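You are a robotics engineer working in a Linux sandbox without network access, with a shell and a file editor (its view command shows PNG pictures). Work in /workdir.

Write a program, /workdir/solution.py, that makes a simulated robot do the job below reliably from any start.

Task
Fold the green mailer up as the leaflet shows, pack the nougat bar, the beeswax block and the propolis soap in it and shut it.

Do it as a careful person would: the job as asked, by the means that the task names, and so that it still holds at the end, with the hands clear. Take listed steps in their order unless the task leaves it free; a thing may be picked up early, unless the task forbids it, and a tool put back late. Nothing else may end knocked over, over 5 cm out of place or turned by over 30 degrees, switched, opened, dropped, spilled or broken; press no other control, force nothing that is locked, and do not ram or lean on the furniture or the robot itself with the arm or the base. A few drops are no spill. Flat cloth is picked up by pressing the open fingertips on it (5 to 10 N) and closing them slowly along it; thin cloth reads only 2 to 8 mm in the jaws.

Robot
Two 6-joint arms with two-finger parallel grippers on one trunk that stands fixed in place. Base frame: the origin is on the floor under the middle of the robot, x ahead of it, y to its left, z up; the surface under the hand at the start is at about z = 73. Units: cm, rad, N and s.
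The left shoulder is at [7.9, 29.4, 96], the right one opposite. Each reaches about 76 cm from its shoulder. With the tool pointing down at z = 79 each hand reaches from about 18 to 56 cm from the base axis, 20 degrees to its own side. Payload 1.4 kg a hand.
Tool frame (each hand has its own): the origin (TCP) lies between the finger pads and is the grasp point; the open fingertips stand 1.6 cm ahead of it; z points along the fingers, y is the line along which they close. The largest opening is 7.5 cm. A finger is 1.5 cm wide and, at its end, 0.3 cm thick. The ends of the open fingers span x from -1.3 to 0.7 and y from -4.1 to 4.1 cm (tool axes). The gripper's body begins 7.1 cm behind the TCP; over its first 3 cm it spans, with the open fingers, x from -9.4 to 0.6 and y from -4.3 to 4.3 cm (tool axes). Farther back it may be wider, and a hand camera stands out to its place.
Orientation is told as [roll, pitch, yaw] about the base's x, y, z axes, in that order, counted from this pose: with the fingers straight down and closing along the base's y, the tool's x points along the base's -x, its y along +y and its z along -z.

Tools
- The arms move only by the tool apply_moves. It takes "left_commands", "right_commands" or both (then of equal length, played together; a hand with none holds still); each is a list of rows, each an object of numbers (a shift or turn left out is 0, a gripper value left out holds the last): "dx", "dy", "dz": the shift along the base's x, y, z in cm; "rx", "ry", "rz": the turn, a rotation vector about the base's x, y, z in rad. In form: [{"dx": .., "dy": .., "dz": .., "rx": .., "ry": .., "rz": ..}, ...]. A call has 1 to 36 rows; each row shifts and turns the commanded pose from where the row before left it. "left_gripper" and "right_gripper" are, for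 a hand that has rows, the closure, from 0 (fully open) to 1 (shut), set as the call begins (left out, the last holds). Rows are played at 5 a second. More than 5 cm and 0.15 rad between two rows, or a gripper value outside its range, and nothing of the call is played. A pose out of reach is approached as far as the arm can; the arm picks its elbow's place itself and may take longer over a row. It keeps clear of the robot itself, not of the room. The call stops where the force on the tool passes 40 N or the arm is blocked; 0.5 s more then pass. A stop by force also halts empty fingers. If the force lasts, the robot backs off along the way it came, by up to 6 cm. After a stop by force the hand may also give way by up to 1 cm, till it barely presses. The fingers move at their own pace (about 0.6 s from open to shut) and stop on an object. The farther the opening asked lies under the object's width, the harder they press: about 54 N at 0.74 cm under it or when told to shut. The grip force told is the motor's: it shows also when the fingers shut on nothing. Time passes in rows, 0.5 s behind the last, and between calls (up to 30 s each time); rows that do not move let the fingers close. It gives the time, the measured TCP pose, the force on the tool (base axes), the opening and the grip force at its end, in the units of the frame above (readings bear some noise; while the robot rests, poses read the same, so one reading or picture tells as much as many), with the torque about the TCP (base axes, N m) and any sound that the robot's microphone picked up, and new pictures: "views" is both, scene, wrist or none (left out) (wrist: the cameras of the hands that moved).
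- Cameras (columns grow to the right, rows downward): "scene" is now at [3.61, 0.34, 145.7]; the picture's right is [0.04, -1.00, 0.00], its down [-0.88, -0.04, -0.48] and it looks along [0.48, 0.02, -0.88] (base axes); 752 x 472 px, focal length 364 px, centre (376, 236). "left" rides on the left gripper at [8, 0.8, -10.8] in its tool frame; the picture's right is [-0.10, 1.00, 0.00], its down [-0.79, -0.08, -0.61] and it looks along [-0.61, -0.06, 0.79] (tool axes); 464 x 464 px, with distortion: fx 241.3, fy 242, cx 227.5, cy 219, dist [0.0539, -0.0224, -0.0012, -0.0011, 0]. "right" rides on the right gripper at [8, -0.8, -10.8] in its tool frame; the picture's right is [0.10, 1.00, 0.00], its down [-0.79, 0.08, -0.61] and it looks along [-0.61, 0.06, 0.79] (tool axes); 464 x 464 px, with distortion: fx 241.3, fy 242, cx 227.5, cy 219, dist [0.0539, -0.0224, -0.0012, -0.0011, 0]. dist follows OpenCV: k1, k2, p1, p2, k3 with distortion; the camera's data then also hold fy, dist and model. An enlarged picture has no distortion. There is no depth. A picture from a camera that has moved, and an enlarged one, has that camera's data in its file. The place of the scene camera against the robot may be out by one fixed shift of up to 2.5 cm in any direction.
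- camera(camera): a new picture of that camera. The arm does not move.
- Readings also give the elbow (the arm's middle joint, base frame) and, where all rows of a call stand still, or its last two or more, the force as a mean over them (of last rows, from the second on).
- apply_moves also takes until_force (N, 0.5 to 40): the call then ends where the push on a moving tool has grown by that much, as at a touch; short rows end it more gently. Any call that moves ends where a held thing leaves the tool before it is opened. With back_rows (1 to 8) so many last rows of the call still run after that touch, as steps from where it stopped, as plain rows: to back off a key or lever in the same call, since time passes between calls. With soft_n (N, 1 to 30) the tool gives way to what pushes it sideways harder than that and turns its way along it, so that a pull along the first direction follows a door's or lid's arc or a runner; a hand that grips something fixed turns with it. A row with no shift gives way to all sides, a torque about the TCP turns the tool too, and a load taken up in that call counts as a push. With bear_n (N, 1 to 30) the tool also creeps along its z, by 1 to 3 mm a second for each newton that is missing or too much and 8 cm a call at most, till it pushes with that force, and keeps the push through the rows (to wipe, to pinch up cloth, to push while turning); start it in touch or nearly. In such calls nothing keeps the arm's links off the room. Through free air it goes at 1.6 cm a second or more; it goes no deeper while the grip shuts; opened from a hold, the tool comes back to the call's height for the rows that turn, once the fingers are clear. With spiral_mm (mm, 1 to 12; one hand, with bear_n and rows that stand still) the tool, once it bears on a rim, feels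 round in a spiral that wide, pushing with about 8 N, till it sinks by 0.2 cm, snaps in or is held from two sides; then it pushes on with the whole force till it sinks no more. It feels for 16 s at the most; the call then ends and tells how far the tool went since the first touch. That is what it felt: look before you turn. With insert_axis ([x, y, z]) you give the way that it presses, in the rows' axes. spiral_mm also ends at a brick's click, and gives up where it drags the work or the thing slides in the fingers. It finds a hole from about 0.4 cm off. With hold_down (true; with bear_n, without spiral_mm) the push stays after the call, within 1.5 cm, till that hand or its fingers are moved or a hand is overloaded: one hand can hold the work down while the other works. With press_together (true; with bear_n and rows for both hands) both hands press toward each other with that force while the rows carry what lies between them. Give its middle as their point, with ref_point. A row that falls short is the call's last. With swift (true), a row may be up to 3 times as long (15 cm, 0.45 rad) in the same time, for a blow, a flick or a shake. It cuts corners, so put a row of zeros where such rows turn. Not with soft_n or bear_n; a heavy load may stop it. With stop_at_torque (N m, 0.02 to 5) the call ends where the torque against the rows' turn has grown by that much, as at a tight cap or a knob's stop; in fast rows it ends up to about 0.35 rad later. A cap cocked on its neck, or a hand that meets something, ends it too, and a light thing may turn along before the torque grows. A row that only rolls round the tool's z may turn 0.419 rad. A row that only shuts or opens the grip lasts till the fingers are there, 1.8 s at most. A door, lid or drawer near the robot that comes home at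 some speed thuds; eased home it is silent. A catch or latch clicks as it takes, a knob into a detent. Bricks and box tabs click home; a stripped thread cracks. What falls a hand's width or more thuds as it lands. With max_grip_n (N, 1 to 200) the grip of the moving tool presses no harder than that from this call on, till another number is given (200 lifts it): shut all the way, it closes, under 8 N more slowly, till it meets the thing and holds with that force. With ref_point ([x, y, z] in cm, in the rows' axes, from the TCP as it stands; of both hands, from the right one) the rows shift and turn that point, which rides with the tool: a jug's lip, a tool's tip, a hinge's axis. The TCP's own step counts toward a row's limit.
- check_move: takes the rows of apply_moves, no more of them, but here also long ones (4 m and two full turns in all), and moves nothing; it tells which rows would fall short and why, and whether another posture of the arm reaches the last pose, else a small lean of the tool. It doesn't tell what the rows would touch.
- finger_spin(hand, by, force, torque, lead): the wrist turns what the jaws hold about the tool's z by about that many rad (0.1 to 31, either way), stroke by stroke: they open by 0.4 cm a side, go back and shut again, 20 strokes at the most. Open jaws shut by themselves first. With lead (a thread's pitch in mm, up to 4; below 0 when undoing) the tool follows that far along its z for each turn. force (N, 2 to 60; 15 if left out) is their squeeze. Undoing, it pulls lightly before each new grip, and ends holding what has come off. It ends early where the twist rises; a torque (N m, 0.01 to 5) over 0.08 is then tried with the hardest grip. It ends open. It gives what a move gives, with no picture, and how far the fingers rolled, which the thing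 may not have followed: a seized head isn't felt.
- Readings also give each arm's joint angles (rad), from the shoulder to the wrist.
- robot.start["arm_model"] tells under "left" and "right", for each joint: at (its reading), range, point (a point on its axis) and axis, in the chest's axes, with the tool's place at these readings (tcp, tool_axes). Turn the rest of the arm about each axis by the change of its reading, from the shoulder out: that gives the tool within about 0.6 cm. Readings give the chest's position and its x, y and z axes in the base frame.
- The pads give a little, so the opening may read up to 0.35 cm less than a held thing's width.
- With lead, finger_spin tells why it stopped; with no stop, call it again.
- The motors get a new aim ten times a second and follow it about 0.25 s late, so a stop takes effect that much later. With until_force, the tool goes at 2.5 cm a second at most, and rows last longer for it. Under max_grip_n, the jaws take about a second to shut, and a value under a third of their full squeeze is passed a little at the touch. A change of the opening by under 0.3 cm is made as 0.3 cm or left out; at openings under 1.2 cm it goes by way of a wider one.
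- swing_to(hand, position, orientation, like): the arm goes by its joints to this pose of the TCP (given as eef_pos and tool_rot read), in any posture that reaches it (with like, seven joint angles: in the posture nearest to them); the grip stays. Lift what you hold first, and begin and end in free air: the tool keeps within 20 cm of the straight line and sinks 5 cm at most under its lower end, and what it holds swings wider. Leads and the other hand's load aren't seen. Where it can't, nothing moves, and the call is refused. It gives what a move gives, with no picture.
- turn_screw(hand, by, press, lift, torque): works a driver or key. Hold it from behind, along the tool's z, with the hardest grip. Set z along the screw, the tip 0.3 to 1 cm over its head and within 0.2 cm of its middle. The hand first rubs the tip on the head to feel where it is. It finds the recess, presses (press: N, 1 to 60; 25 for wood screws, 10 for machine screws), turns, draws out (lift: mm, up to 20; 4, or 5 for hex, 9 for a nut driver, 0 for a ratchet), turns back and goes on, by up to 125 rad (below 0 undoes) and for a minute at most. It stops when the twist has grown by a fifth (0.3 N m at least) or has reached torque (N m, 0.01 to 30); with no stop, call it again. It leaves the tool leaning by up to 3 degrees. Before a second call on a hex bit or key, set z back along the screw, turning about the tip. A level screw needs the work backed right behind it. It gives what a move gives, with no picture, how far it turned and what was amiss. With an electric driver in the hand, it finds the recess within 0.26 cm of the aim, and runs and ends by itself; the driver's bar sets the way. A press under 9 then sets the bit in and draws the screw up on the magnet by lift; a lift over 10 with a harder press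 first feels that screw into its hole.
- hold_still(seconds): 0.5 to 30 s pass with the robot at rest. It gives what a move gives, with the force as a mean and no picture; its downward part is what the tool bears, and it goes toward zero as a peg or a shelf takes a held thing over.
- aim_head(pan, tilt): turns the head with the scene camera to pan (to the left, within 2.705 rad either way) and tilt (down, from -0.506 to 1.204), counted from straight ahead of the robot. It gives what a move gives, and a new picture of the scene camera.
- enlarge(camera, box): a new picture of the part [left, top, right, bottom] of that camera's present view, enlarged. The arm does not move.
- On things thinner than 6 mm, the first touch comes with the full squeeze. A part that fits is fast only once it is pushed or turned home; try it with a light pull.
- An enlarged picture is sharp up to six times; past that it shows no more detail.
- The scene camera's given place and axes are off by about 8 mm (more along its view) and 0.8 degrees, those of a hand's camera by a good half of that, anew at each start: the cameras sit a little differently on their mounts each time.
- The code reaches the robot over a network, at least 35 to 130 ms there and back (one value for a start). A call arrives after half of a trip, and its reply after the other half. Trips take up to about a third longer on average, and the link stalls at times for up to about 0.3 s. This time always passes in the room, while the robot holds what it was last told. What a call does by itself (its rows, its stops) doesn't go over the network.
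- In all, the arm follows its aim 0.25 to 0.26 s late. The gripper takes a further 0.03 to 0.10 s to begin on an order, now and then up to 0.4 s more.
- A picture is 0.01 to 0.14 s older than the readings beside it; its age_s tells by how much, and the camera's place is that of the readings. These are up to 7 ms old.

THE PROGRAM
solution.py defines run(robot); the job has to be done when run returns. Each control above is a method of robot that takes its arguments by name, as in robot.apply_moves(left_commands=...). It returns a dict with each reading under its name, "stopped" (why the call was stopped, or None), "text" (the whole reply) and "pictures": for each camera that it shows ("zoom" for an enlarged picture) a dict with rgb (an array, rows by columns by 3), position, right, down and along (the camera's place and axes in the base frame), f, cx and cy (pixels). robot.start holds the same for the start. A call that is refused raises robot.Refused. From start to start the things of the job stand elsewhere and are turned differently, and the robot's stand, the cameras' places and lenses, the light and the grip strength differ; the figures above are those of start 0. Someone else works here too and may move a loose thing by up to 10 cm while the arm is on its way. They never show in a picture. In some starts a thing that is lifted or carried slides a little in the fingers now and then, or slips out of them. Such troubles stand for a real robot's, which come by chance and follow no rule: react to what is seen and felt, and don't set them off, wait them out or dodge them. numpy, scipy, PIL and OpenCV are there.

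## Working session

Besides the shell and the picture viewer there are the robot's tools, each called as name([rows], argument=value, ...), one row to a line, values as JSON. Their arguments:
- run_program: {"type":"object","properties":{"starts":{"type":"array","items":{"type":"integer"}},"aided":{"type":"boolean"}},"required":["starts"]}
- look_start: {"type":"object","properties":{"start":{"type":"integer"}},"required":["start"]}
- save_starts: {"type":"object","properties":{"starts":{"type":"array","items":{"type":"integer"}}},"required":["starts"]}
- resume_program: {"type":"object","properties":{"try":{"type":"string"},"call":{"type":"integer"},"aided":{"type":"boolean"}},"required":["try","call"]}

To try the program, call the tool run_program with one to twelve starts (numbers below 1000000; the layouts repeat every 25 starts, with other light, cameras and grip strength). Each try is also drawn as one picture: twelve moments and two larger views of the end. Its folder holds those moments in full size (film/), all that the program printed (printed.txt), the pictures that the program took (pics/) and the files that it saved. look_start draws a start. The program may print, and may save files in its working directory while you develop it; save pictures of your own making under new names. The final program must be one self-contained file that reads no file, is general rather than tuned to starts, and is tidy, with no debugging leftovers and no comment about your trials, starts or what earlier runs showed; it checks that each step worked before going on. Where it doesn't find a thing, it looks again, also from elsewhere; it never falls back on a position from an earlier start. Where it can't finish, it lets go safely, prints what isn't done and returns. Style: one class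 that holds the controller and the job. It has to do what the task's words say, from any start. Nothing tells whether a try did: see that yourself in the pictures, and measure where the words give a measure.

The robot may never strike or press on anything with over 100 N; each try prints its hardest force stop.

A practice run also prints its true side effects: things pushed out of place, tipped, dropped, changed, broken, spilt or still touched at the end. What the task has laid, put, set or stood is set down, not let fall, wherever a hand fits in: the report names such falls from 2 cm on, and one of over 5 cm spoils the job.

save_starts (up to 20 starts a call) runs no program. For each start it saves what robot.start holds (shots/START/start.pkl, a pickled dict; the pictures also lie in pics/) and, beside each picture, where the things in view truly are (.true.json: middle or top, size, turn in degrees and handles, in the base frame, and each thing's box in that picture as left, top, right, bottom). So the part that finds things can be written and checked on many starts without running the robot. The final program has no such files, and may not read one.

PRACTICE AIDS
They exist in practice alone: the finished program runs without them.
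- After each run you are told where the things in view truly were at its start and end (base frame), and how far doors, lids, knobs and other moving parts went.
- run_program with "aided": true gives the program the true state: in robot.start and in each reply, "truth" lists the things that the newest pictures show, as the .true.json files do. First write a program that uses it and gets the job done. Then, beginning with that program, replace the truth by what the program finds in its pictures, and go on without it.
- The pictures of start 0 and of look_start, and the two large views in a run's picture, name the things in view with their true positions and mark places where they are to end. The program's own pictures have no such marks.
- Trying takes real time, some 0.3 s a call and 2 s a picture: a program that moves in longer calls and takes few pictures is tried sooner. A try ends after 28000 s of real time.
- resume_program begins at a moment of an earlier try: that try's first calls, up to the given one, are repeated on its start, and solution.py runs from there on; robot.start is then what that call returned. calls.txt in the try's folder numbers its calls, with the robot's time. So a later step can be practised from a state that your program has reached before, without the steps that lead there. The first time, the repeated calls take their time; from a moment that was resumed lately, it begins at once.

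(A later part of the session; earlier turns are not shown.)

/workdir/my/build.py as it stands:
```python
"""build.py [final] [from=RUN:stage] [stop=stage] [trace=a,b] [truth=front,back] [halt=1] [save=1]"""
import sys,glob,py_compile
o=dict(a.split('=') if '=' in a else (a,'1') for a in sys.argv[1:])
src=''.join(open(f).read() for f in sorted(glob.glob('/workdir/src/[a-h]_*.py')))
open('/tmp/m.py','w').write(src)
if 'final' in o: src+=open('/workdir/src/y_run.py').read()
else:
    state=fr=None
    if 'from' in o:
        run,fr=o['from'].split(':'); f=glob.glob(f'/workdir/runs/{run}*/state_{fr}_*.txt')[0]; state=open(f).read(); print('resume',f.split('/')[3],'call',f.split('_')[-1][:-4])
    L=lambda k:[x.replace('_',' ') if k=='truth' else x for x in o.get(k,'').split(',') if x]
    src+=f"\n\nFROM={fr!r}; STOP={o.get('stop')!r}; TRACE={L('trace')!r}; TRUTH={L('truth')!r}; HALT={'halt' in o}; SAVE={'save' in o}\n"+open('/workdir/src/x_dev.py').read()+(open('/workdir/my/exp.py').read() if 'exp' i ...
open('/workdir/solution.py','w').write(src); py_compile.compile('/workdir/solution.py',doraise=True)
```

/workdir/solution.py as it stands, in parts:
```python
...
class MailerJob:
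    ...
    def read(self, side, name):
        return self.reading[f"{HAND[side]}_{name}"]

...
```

run_program(starts=[324,312,314,315,316,317], aided=true)

```text
start 324: the program ran to its end; ended at 735 s after 493 calls; force stops 0; side effects: none; picture: runs/165_start324/film.png
truly, at the start (base frame, cm): green mailer middle [33.4, -1.7, 73.1], turned -111.0 degrees; nougat bar middle [32.3, 23.6, 73.8], turned -120.0 degrees; green mailer inside top [33.7, -1.9, 73.3], turned -111.0 degrees; beeswax block middle [20.9, 15.3, 73.8], turned -113.0 degrees; propolis soap middle [30.1, -31.7, 73.9], turned -99.0 degrees; green mailer left inner wall middle [39.1, 13.4, 73.1], turned to 0.0 degrees (shut 90.0, open 0.0); green mailer left wall top middle [38.2, 10.9, 73.1], turned to -0.0 degrees (shut 90.0, open 0.0); green mailer left outer wall middle [37.2, 8.3, 73.1], turned to -0.0 degrees (shut 90.0, open 0.0); green mailer left front ear middle [30.5, 10.1, 73.1], turned to -0.0 degrees (shut 90.0, open 0.0); green mailer right front ear middle [23.3, -8.5, 73.1], turned to -0.0 degrees (shut 90.0, open 0.0); green mailer right outer wall middle [29.5, -11.7, 73.1], turned to -0.0 degrees (shut 90.0, open 0.0); green mailer left back ear middle [43.4, 5.1, 73.1], turned to 0.0 degrees (shut 90.0, open 0.0); green mailer right wall top middle [28.5, -14.3, 73.1], turned to -0.0 degrees (shut 90.0, open 0.0); green mailer right inner wall middle [27.6, -16.8, 73.1], turned to 0.0 degrees (shut 90.0, open 0.0); green mailer front wall middle [26.8, 0.8, 73.1], turned to 0.0 degrees (shut 90.0, open 0.0); green mailer right back ear middle [36.2, -13.5, 73.1], turned to 0.0 degrees (shut 90.0, open 0.0)
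truly, at the end (base frame, cm): green mailer middle [38.3, 0.9, 73.1], turned -88.0 degrees; green mailer inside top [38.7, 0.9, 73.3], turned -88.0 degrees; green mailer left wall top middle [38.0, 8.9, 77.9], turned to 93.9 degrees (shut 90.0, open 0.0); green mailer right wall top middle [38.6, -7.1, 77.9], turned to 92.7 degrees (shut 90.0, open 0.0); green mailer left outer wall middle [38.0, 9.3, 75.6], turned to 89.4 degrees (shut 90.0, open 0.0); green mailer right outer wall middle [38.6, -7.4, 75.6], turned to 89.4 degrees (shut 90.0, open 0.0); green mailer left front ear middle [35.3, 8.8, 75.4], turned to 89.3 degrees (shut 90.0, open 0.0); green mailer left inner wall middle [38.0, 8.6, 75.6], turned to 85.2 degrees (shut 90.0, open 0.0); green mailer right front ear middle [35.9, -7.2, 75.4], turned to 89.3 degrees (shut 90.0, open 0.0); green mailer left lid wing middle [38.1, 8.2, 76.0], turned to 88.6 degrees (shut 90.0, open 0.0); green mailer right inner wall middle [38.6, -6.7, 75.6], turned to 86.5 degrees (shut 90.0, open 0.0); green mailer right lid wing middle [38.6, -6.3, 76.0], turned to 88.6 degrees (shut 90.0, open 0.0); green mailer lid middle [38.3, 0.9, 77.7], turned to 91.5 degrees (shut 90.0, open 0.0); green mailer front wall middle [33.6, 0.7, 75.5], turned to 89.1 degrees (shut 90.0, open 0.0); green mailer tuck flap middle [33.9, 0.7, 75.4], turned to 88.0 degrees (shut 90.0, open 0.0); green mailer back wall middle [42.9, 1.1, 75.6], turned to 91.5 degrees (shut 90.0, open 0.0)
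truly, parts that move: green mailer left inner wall turns from 90 (shut) to 0 (open) degrees: 0 at the start, 0 to 111.1 on the way, 85.2 at the end; green mailer left wall top turns from 90 (shut) to 0 (open) degrees: -0 at the start, -0 to 99.5 on the way, 93.9 at the end; green mailer left outer wall turns from 90 (shut) to 0 (open) degrees: -0 at the start, -0 to 90.6 on the way, 89.4 at the end; green mailer left front ear turns from 90 (shut) to 0 (open) degrees: -0 at the start, -8.5 to 149.9 on the way, 89.3 at the end; green mailer right front ear turns from 90 (shut) to 0 (open) degrees: -0 at the start, -8.5 to 142.3 on the way, 89.3 at the end; green mailer right outer wall turns from 90 (shut) to 0 (open) degrees: -0 at the start, -0 to 92.7 on the way, 89.4 at the end; green mailer left back ear turns from 90 (shut) to 0 (open) degrees: 0 at the start, -4.5 to 137.7 on the way, 89.3 at the end; green mailer right wall top turns from 90 (shut) to 0 (open) degrees: -0 at the start, -0 to 94.6 on the way, 92.7 at the end

start 312: the program ran to its end; ended at 762 s after 491 calls; force stops 0; side effects: none; picture: runs/165_start312/film.png
truly, at the start (base frame, cm): green mailer middle [37.1, -4.5, 73.1], turned -70.0 degrees; nougat bar middle [45.1, 19.5, 73.8], turned -27.0 degrees; green mailer inside top [37.5, -4.4, 73.3], turned -70.0 degrees; beeswax block middle [32.7, 28.7, 73.8], turned -93.0 degrees; propolis soap middle [51.4, -26.0, 73.9], turned -44.0 degrees; green mailer right front ear middle [34.0, -16.2, 73.1], turned to -0.0 degrees (shut 90.0, open 0.0); green mailer front wall middle [30.5, -6.9, 73.1], turned to 0.0 degrees (shut 90.0, open 0.0); green mailer right outer wall middle [40.8, -14.6, 73.1],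 turned to -0.0 degrees (shut 90.0, open 0.0); green mailer left inner wall middle [31.6, 10.7, 73.1], turned to 0.0 degrees (shut 90.0, open 0.0); green mailer right wall top middle [41.7, -17.2, 73.1], turned to -0.0 degrees (shut 90.0, open 0.0); green mailer left wall top middle [32.5, 8.2, 73.1], turned to -0.0 degrees (shut 90.0, open 0.0); green mailer right inner wall middle [42.6, -19.7, 73.1], turned to 0.0 degrees (shut 90.0, open 0.0); green mailer left outer wall middle [33.4, 5.6, 73.1], turned to -0.0 degrees (shut 90.0, open 0.0); green mailer left front ear middle [27.2, 2.5, 73.1], turned to -0.0 degrees (shut 90.0, open 0.0); green mailer left back ear middle [40.2, 7.2, 73.1], turned to 0.0 degrees (shut 90.0, open 0.0); green mailer right back ear middle [47.0, -11.5, 73.1], turned to 0.0 degrees (shut 90.0, open 0.0)
truly, at the end (base frame, cm): green mailer middle [39.8, 0.2, 73.1], turned -89.0 degrees; green mailer right wall top middle [40.0, -7.8, 77.9], turned to 92.4 degrees (shut 90.0, open 0.0); green mailer left wall top middle [39.6, 8.2, 77.9], turned to 94.3 degrees (shut 90.0, open 0.0); green mailer right outer wall middle [40.0, -8.1, 75.6], turned to 89.4 degrees (shut 90.0, open 0.0); green mailer right front ear middle [37.3, -7.9, 75.4], turned to 89.3 degrees (shut 90.0, open 0.0); green mailer left outer wall middle [39.6, 8.6, 75.6], turned to 89.4 degrees (shut 90.0, open 0.0); green mailer right inner wall middle [40.0, -7.4, 75.6], turned to 86.7 degrees (shut 90.0, open 0.0); green mailer left front ear middle [36.9, 8.2, 75.4], turned to 89.3 degrees (shut 90.0, open 0.0); green mailer right lid wing middle [40.1, -7.0, 76.0], turned to 88.6 degrees (shut 90.0, open 0.0); green mailer left inner wall middle [39.6,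 7.9, 75.6], turned to 84.9 degrees (shut 90.0, open 0.0); green mailer left lid wing middle [39.7, 7.5, 76.1], turned to 88.6 degrees (shut 90.0, open 0.0); green mailer lid middle [39.9, 0.2, 77.7], turned to 91.5 degrees (shut 90.0, open 0.0); green mailer tuck flap middle [35.4, 0.1, 75.5], turned to 87.9 degrees (shut 90.0, open 0.0); green mailer front wall middle [35.1, 0.1, 75.5], turned to 89.3 degrees (shut 90.0, open 0.0); green mailer back wall middle [44.4, 0.3, 75.6], turned to 91.2 degrees (shut 90.0, open 0.0); leaflet middle [71.0, 5.2, 86.3], turned -73.0 degrees
truly, parts that move: green mailer right front ear turns from 90 (shut) to 0 (open) degrees: -0 at the start, -9.9 to 140.2 on the way, 89.3 at the end; green mailer front wall turns from 90 (shut) to 0 (open) degrees: 0 at the start, 0 to 140.4 on the way, 89.3 at the end; green mailer right outer wall turns from 90 (shut) to 0 (open) degrees: -0 at the start, -0 to 92.8 on the way, 89.4 at the end; green mailer left inner wall turns from 90 (shut) to 0 (open) degrees: 0 at the start, 0 to 90.8 on the way, 84.9 at the end; green mailer right wall top turns from 90 (shut) to 0 (open) degrees: -0 at the start, -0 to 94.6 on the way, 92.4 at the end; green mailer left wall top turns from 90 (shut) to 0 (open) degrees: -0 at the start, -0 to 99.7 on the way, 94.3 at the end; green mailer right inner wall turns from 90 (shut) to 0 (open) degrees: 0 at the start, 0 to 109.6 on the way, 86.7 at the end; green mailer left outer wall turns from 90 (shut) to 0 (open) degrees: -0 at the start, -0 to 90.6 on the way, 89.4 at the end

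start 314: the program ran to its end; ended at 718 s after 469 calls; force stops 0; side effects: none; picture: runs/165_start314/film.png
truly, at the start (base frame, cm): green mailer middle [46.2, 3.4, 73.1], turned -20.0 degrees; nougat bar middle [38.2, 29.8, 73.8], turned 2.0 degrees; green mailer inside top [46.4, 3.8, 73.3], turned -20.0 degrees; beeswax block middle [33.1, 45.9, 73.8], turned 178.0 degrees; propolis soap middle [34.7, -32.0, 73.9], turned -78.0 degrees; green mailer left front ear middle [34.5, 0.4, 73.1], turned to -0.0 degrees (shut 90.0, open 0.0); green mailer left lid wing middle [42.7, 19.7, 73.1], turned to 0.0 degrees (shut 90.0, open 0.0); green mailer left back ear middle [39.2, 13.3, 73.1], turned to 0.0 degrees (shut 90.0, open 0.0); green mailer front wall middle [43.8, -3.2, 73.1], turned to 0.0 degrees (shut 90.0, open 0.0); green mailer left inner wall middle [31.1, 9.0, 73.1], turned to 0.0 degrees (shut 90.0, open 0.0); green mailer left wall top middle [33.6, 8.1, 73.1], turned to -0.0 degrees (shut 90.0, open 0.0); green mailer left outer wall middle [36.1, 7.1, 73.1], turned to -0.0 degrees (shut 90.0, open 0.0); green mailer lid middle [51.0, 16.5, 73.1], turned to -0.0 degrees (shut 90.0, open 0.0); green mailer back wall middle [48.6, 10.1, 73.1], turned to -0.0 degrees (shut 90.0, open 0.0); green mailer tuck flap middle [53.3, 22.6, 73.1], turned to -0.0 degrees (shut 90.0, open 0.0); green mailer right front ear middle [53.2, -6.5, 73.1], turned to -0.0 degrees (shut 90.0, open 0.0)
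truly, at the end (base frame, cm): green mailer middle [38.8, -0.1, 73.1], turned -85.0 degrees; green mailer right wall top middle [39.5, -8.1, 77.9], turned to 93.1 degrees (shut 90.0, open 0.0); green mailer left wall top middle [38.1, 7.9, 77.9], turned to 94.1 degrees (shut 90.0, open 0.0); green mailer right outer wall middle [39.5, -8.4, 75.6], turned to 89.4 degrees (shut 90.0, open 0.0); green mailer right front ear middle [36.8, -8.3, 75.4], turned to 89.3 degrees (shut 90.0, open 0.0); green mailer left outer wall middle [38.1, 8.2, 75.6], turned to 89.4 degrees (shut 90.0, open 0.0); green mailer right inner wall middle [39.5, -7.7, 75.6], turned to 86.0 degrees (shut 90.0, open 0.0); green mailer right lid wing middle [39.5, -7.3, 76.1], turned to 88.6 degrees (shut 90.0, open 0.0); green mailer left inner wall middle [38.2, 7.5, 75.6], turned to 85.0 degrees (shut 90.0, open 0.0); green mailer left front ear middle [35.4, 7.7, 75.4], turned to 89.3 degrees (shut 90.0, open 0.0); green mailer left lid wing middle [38.3, 7.1, 76.1], turned to 88.6 degrees (shut 90.0, open 0.0); green mailer lid middle [38.9, -0.1, 77.7], turned to 91.5 degrees (shut 90.0, open 0.0); green mailer tuck flap middle [34.5, -0.5, 75.5], turned to 87.9 degrees (shut 90.0, open 0.0); green mailer front wall middle [34.2, -0.5, 75.5], turned to 89.5 degrees (shut 90.0, open 0.0); green mailer back wall middle [43.4, 0.3, 75.6], turned to 91.1 degrees (shut 90.0, open 0.0); leaflet middle [77.8, 15.0, 86.3], turned -84.0 degrees
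truly, parts that move: green mailer left front ear turns from 90 (shut) to 0 (open) degrees: -0 at the start, -10.9 to 141.4 on the way, 89.3 at the end; green mailer left lid wing turns from 90 (shut) to 0 (open) degrees: 0 at the start, -1.5 to 142.9 on the way, 88.6 at the end; green mailer left back ear turns from 90 (shut) to 0 (open) degrees: 0 at the start, -9.7 to 131.5 on the way, 89.3 at the end; green mailer front wall turns from 90 (shut) to 0 (open) degrees: 0 at the start, -0.1 to 140.4 on the way, 89.5 at the end; green mailer left inner wall turns from 90 (shut) to 0 (open) degrees: 0 at the start, 0 to 109.9 on the way, 85 at the end; green mailer left wall top turns from 90 (shut) to 0 (open) degrees: -0 at the start, -0 to 99.5 on the way, 94.1 at the end; green mailer left outer wall turns from 90 (shut) to 0 (open) degrees: -0 at the start, -0 to 90.6 on the way, 89.4 at the end; green mailer lid turns from 90 (shut) to 0 (open) degrees: -0 at the start, -38.6 to 91.5 on the way, 91.5 at the end

start 315: the program ran to its end; ended at 743 s after 495 calls; force stops 0; side effects: none; picture: runs/165_start315/film.png
truly, at the start (base frame, cm): green mailer middle [45.6, -4.2, 73.1], turned -12.0 degrees; nougat bar middle [41.9, 25.3, 73.8], turned 0.0 degrees; green mailer inside top [45.6, -3.8, 73.3], turned -12.0 degrees; beeswax block middle [56.5, 21.8, 73.8], turned 171.0 degrees; propolis soap middle [33.4, -20.3, 73.9], turned -162.0 degrees; green mailer left inner wall middle [29.7, -0.9, 73.1], turned to 0.0 degrees (shut 90.0, open 0.0); green mailer left front ear middle [34.4, -8.9, 73.1], turned to -0.0 degrees (shut 90.0, open 0.0); green mailer left wall top middle [32.3, -1.5, 73.1], turned to -0.0 degrees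 (shut 90.0, open 0.0); green mailer left outer wall middle [35.0, -2.0, 73.1], turned to -0.0 degrees (shut 90.0, open 0.0); green mailer left back ear middle [37.2, 4.6, 73.1], turned to 0.0 degrees (shut 90.0, open 0.0); green mailer front wall middle [44.1, -11.0, 73.1], turned to 0.0 degrees (shut 90.0, open 0.0); green mailer back wall middle [47.0, 2.8, 73.1], turned to -0.0 degrees (shut 90.0, open 0.0); green mailer left lid wing middle [39.7, 11.4, 73.1], turned to 0.0 degrees (shut 90.0, open 0.0); green mailer right front ear middle [53.9, -12.9, 73.1], turned to -0.0 degrees (shut 90.0, open 0.0); green mailer lid middle [48.4, 9.5, 73.1], turned to -0.0 degrees (shut 90.0, open 0.0); green mailer right outer wall middle [56.1, -6.3, 73.1], turned to -0.0 degrees (shut 90.0, open 0.0)
truly, at the end (base frame, cm): green mailer middle [39.3, 0.3, 73.1], turned -85.0 degrees; green mailer right wall top middle [40.1, -7.7, 77.9], turned to 93.4 degrees (shut 90.0, open 0.0); green mailer left wall top middle [38.5, 8.3, 77.9], turned to 94.8 degrees (shut 90.0, open 0.0); green mailer right front ear middle [37.4, -7.9, 75.4], turned to 89.3 degrees (shut 90.0, open 0.0); green mailer right outer wall middle [40.1, -8.0, 75.6], turned to 89.4 degrees (shut 90.0, open 0.0); green mailer left outer wall middle [38.5, 8.6, 75.6], turned to 89.4 degrees (shut 90.0, open 0.0); green mailer right inner wall middle [40.0, -7.3, 75.6], turned to 85.7 degrees (shut 90.0, open 0.0); green mailer right lid wing middle [40.1, -6.9, 76.1], turned to 88.6 degrees (shut 90.0, open 0.0); green mailer left front ear middle [35.8, 8.0, 75.4], turned to 89.3 degrees (shut 90.0, open 0.0); green mailer left inner wall middle [38.6, 7.9, 75.6], turned to 84.3 degrees (shut 90.0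, open 0.0); green mailer left lid wing middle [38.7, 7.5, 76.1], turned to 88.6 degrees (shut 90.0, open 0.0); green mailer lid middle [39.4, 0.3, 77.8], turned to 90.9 degrees (shut 90.0, open 0.0); green mailer tuck flap middle [34.9, -0.1, 75.6], turned to 88.5 degrees (shut 90.0, open 0.0); green mailer front wall middle [34.6, -0.1, 75.5], turned to 89.4 degrees (shut 90.0, open 0.0); green mailer back wall middle [43.9, 0.8, 75.6], turned to 91.1 degrees (shut 90.0, open 0.0)
truly, parts that move: green mailer left inner wall turns from 90 (shut) to 0 (open) degrees: 0 at the start, 0 to 111.5 on the way, 84.3 at the end; green mailer left front ear turns from 90 (shut) to 0 (open) degrees: -0 at the start, -10.8 to 150.2 on the way, 89.3 at the end; green mailer left wall top turns from 90 (shut) to 0 (open) degrees: -0 at the start, -0 to 99.4 on the way, 94.8 at the end; green mailer left outer wall turns from 90 (shut) to 0 (open) degrees: -0 at the start, -0 to 90.6 on the way, 89.4 at the end; green mailer left back ear turns from 90 (shut) to 0 (open) degrees: 0 at the start, -5.5 to 139.5 on the way, 89.4 at the end; green mailer front wall turns from 90 (shut) to 0 (open) degrees: 0 at the start, 0 to 140.9 on the way, 89.4 at the end; green mailer back wall turns from 90 (shut) to 0 (open) degrees: -0 at the start, -0 to 137.9 on the way, 91.1 at the end; green mailer left lid wing turns from 90 (shut) to 0 (open) degrees: 0 at the start, -3.8 to 136.6 on the way, 88.6 at the end

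start 316: the program ran to its end; ended at 704 s after 460 calls; force stops 0; side effects: none; picture: runs/165_start316/film.png
truly, at the start (base frame, cm): green mailer middle [33.5, 10.2, 73.1], turned -122.0 degrees; nougat bar middle [34.5, 42.4, 73.8], turned 79.0 degrees; green mailer inside top [33.8, 9.9, 73.3], turned -122.0 degrees; beeswax block middle [42.0, 33.6, 73.8], turned 91.0 degrees; propolis soap middle [25.5, -31.2, 73.9], turned -58.0 degrees; green mailer right outer wall middle [27.8, 1.0, 73.1], turned to -0.0 degrees (shut 90.0, open 0.0); green mailer right wall top middle [26.4, -1.3, 73.1], turned to -0.0 degrees (shut 90.0, open 0.0); green mailer right inner wall middle [25.0, -3.6, 73.1], turned to 0.0 degrees (shut 90.0, open 0.0); green mailer right back ear middle [34.1, -2.0, 73.1], turned to 0.0 degrees (shut 90.0, open 0.0); green mailer right front ear middle [22.4, 5.3, 73.1], turned to -0.0 degrees (shut 90.0, open 0.0); green mailer left front ear middle [32.9, 22.3, 73.1], turned to -0.0 degrees (shut 90.0, open 0.0); green mailer back wall middle [39.5, 6.4, 73.1], turned to -0.0 degrees (shut 90.0, open 0.0); green mailer front wall middle [27.5, 13.8, 73.1], turned to 0.0 degrees (shut 90.0, open 0.0); green mailer right lid wing middle [40.7, -4.8, 73.1], turned to 0.0 degrees (shut 90.0, open 0.0); green mailer left outer wall middle [39.1, 19.3, 73.1], turned to -0.0 degrees (shut 90.0, open 0.0); green mailer left wall top middle [40.6, 21.6, 73.1], turned to -0.0 degrees (shut 90.0, open 0.0)
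truly, at the end (base frame, cm): green mailer middle [38.6, 0.4, 73.1], turned -88.0 degrees; green mailer left wall top middle [38.4, 8.4, 77.9], turned to 93.9 degrees (shut 90.0, open 0.0); green mailer left outer wall middle [38.4, 8.8, 75.6], turned to 89.4 degrees (shut 90.0, open 0.0); green mailer right wall top middle [38.8, -7.6, 77.9], turned to 93.2 degrees (shut 90.0, open 0.0); green mailer left front ear middle [35.7, 8.3, 75.4], turned to 89.3 degrees (shut 90.0, open 0.0); green mailer left inner wall middle [38.4, 8.0, 75.6], turned to 85.2 degrees (shut 90.0, open 0.0); green mailer left lid wing middle [38.5, 7.7, 76.1], turned to 88.6 degrees (shut 90.0, open 0.0); green mailer right outer wall middle [38.8, -7.9, 75.6], turned to 89.4 degrees (shut 90.0, open 0.0); green mailer right front ear middle [36.1, -7.7, 75.4], turned to 89.3 degrees (shut 90.0, open 0.0); green mailer right inner wall middle [38.8, -7.2, 75.6], turned to 86.0 degrees (shut 90.0, open 0.0); green mailer right lid wing middle [38.9, -6.8, 76.0], turned to 88.6 degrees (shut 90.0, open 0.0); green mailer lid middle [38.7, 0.4, 77.7], turned to 91.5 degrees (shut 90.0, open 0.0); green mailer tuck flap middle [34.2, 0.3, 75.5], turned to 88.0 degrees (shut 90.0, open 0.0); green mailer front wall middle [33.9, 0.3, 75.5], turned to 89.3 degrees (shut 90.0, open 0.0); green mailer back wall middle [43.2, 0.5, 75.6], turned to 91.3 degrees (shut 90.0, open 0.0); leaflet middle [66.8, 10.5, 86.3], turned -73.0 degrees
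truly, parts that move: green mailer right outer wall turns from 90 (shut) to 0 (open) degrees: -0 at the start, -0 to 92.7 on the way, 89.4 at the end; green mailer right wall top turns from 90 (shut) to 0 (open) degrees: -0 at the start, -0 to 94.6 on the way, 93.2 at the end; green mailer right inner wall turns from 90 (shut) to 0 (open) degrees: 0 at the start, 0 to 109.8 on the way, 86 at the end; green mailer right back ear turns from 90 (shut) to 0 (open) degrees: 0 at the start, -11.7 to 138.3 on the way, 88 at the end; green mailer right front ear turns from 90 (shut) to 0 (open) degrees: -0 at the start, -12 to 143.2 on the way, 89.3 at the end; green mailer left front ear turns from 90 (shut) to 0 (open) degrees: -0 at the start, -12 to 138.7 on the way, 89.3 at the end; green mailer back wall turns from 90 (shut) to 0 (open) degrees: -0 at the start, -0 to 140.8 on the way, 91.3 at the end; green mailer front wall turns from 90 (shut) to 0 (open) degrees: 0 at the start, 0 to 141.2 on the way, 89.3 at the end

start 317: the program ran to its end; ended at 686 s after 457 calls; force stops 0; side effects: none; picture: runs/165_start317/film.png
truly, at the start (base frame, cm): green mailer middle [35.6, -16.7, 73.1], turned -4.0 degrees; nougat bar middle [41.3, 28.5, 73.8], turned 15.0 degrees; green mailer inside top [35.6, -16.3, 73.3], turned -4.0 degrees; beeswax block middle [48.0, 7.8, 73.8], turned 46.0 degrees; propolis soap middle [35.8, -36.0, 73.9], turned 126.0 degrees; green mailer front wall middle [35.0, -23.7, 73.1], turned to 0.0 degrees (shut 90.0, open 0.0); green mailer left front ear middle [25.1, -22.8, 73.1], turned to -0.0 degrees (shut 90.0, open 0.0); green mailer left outer wall middle [24.8, -15.9, 73.1], turned to -0.0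 degrees (shut 90.0, open 0.0); green mailer left wall top middle [22.1, -15.7, 73.1], turned to -0.0 degrees (shut 90.0, open 0.0); green mailer right front ear middle [45.0, -24.4, 73.1], turned to -0.0 degrees (shut 90.0, open 0.0); green mailer left inner wall middle [19.5, -15.5, 73.1], turned to -0.0 degrees (shut 90.0, open 0.0); green mailer back wall middle [36.1, -9.7, 73.1], turned to -0.0 degrees (shut 90.0, open 0.0); green mailer left back ear middle [26.2, -9.1, 73.1], turned to 0.0 degrees (shut 90.0, open 0.0); green mailer right outer wall middle [46.3, -17.5, 73.1], turned to -0.0 degrees (shut 90.0, open 0.0); green mailer right wall top middle [49.0, -17.7, 73.1], turned to -0.0 degrees (shut 90.0, open 0.0); green mailer left lid wing middle [27.8, -2.1, 73.1], turned to 0.0 degrees (shut 90.0, open 0.0)
truly, at the end (base frame, cm): green mailer middle [38.1, -1.8, 73.1], turned -90.0 degrees; green mailer left wall top middle [38.1, 6.3, 77.9], turned to 94.0 degrees (shut 90.0, open 0.0); green mailer right wall top middle [38.1, -9.8, 77.9], turned to 92.7 degrees (shut 90.0, open 0.0); green mailer left outer wall middle [38.1, 6.6, 75.6], turned to 89.4 degrees (shut 90.0, open 0.0); green mailer right outer wall middle [38.1, -10.1, 75.6], turned to 89.4 degrees (shut 90.0, open 0.0); green mailer right front ear middle [35.4, -9.8, 75.4], turned to 89.3 degrees (shut 90.0, open 0.0); green mailer left inner wall middle [38.1, 5.9, 75.6], turned to 85.1 degrees (shut 90.0, open 0.0); green mailer left front ear middle [35.4, 6.3, 75.4], turned to 89.3 degrees (shut 90.0, open 0.0); green mailer left lid wing middle [38.1, 5.5, 76.0], turned to 88.6 degrees (shut 90.0, open 0.0); green mailer right inner wall middle [38.1, -9.4, 75.6], turned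 to 86.4 degrees (shut 90.0, open 0.0); green mailer right lid wing middle [38.2, -9.0, 76.0], turned to 88.6 degrees (shut 90.0, open 0.0); green mailer lid middle [38.1, -1.8, 77.7], turned to 91.5 degrees (shut 90.0, open 0.0); green mailer tuck flap middle [33.7, -1.8, 75.5], turned to 87.9 degrees (shut 90.0, open 0.0); green mailer front wall middle [33.4, -1.8, 75.5], turned to 89.2 degrees (shut 90.0, open 0.0); green mailer back wall middle [42.7, -1.7, 75.6], turned to 91.3 degrees (shut 90.0, open 0.0); leaflet middle [75.6, -14.6, 86.3], turned -93.0 degrees
truly, parts that move: green mailer front wall turns from 90 (shut) to 0 (open) degrees: 0 at the start, 0 to 141.2 on the way, 89.2 at the end; green mailer left front ear turns from 90 (shut) to 0 (open) degrees: -0 at the start, -12.4 to 141 on the way, 89.3 at the end; green mailer left outer wall turns from 90 (shut) to 0 (open) degrees: -0 at the start, -0 to 90.6 on the way, 89.4 at the end; green mailer left wall top turns from 90 (shut) to 0 (open) degrees: -0 at the start, -0 to 99.5 on the way, 94 at the end; green mailer right front ear turns from 90 (shut) to 0 (open) degrees: -0 at the start, -12.4 to 147.7 on the way, 89.3 at the end; green mailer left inner wall turns from 90 (shut) to 0 (open) degrees: -0 at the start, -0 to 111.1 on the way, 85.1 at the end; green mailer back wall turns from 90 (shut) to 0 (open) degrees: -0 at the start, -0 to 135.7 on the way, 91.3 at the end; green mailer left back ear turns from 90 (shut) to 0 (open) degrees: 0 at the start, -8.6 to 128.7 on the way, 89.3 at the end
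```

```bash
cd /workdir && python my/sum.py 165 6; grep -h "look_at_sides" runs/165_*/log.txt | grep -o "[RL]o=[0-9/-]*" | tr '\n' ' '
```

```text
# 165_start312 END 490 759.4 0 L=92 T=88 Lt=94 Rt=92 r91.2/- ! p90.9/90.3 ! p89.9/89.5
# 165_start314 END 468 715.8 0 L=92 T=88 Lt=94 Rt=93 r90.6/89.9 ! p90.4/89.6 ! p90.2/89.4
# 165_start315 END 494 741.3 0 L=91 T=88 Lt=95 Rt=93 r90.6/90.3 ! p90.0/89.8 ! p90.0/89.7
   crease_lid@420 limit fold_lid_parts:1700 left 3 -1.5
# 165_start316 END 459 701.4 0 L=92 T=88 Lt=94 Rt=93 r91.8/90.3 ! p91.1/90.2 ! p89.9/89.6
# 165_start317 END 456 684.3 0 L=92 T=88 Lt=94 Rt=93 r91.0/- ! p90.7/90.4 ! p90.3/89.0
# 165_start324 END 492 732.8 0 L=92 Lt=94 Rt=93 r90.7/90.4 ! p90.4/90.0 ! p90.2/88.9
   clear_table@27 STOP 72 withdraw:1889 joint 4 at its end ; short by 0.5 cm
    limit withdraw:1889 left 3 0.4
Lo=28/28 Ro=87/89 Lo=87/89 Ro=87/89 Lo=31/31 Ro=87/89 Lo=87/89 Ro=87/89 Lo=33/32 Ro=87/89 Lo=87/89 Ro=87/89 Lo=28/28 Ro=87/89 Lo=87/89 Ro=87/89 Lo=28/28 Ro=87/89 Lo=87/89 Ro=87/89 Lo=29/29 Ro=87/89 Lo=87/89 Ro=87/89 
```

```bash
cd /workdir; python my/build.py final; mkdir -p keep && cp solution.py keep/final_v1.py; wc -l solution.py; python -c "import ast;ast.parse(open('solution.py').read())"; grep -n "open(\|truth\|pickle\|P_(\|start [0-9]\|trial" solution.py; grep -c "^class " solution.py; tail -32 solution.py
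```

```text
1960 solution.py
2

    def survey(self):
        for side in SIDES:
            self.anchor(side)
        self.stand_aside()
        self.seek_mailer()
        self.note_backdrop()
        self.table_edge = np.vstack(self.outlines(self.box))[:, 0].min()
        self.home = np.clip(self.table_edge + 7.5, 40, 41.5)
        self.calibrate(STATIONS[:6])

    def recalibrate(self):
        self.calibrate(STATIONS[6:])

    def stages(self):
        return [self.survey, self.clear_table, self.lay_sideways, self.recalibrate, self.fold_ends,
                self.face_front, self.fold_ears_and_sides, self.lock_sides, self.pack_goods, self.crease_lid,
                self.shut_lid]

    def work(self):
        try:
            for stage in self.stages():
                stage()
        except (Failure, self.robot.Refused) as trouble:
            print(f"stopped: {trouble}")
            self.let_go()
        if self.todo:
            print(f"not done: {', '.join(self.todo)}")


def run(robot):
    MailerJob(robot).work()
```

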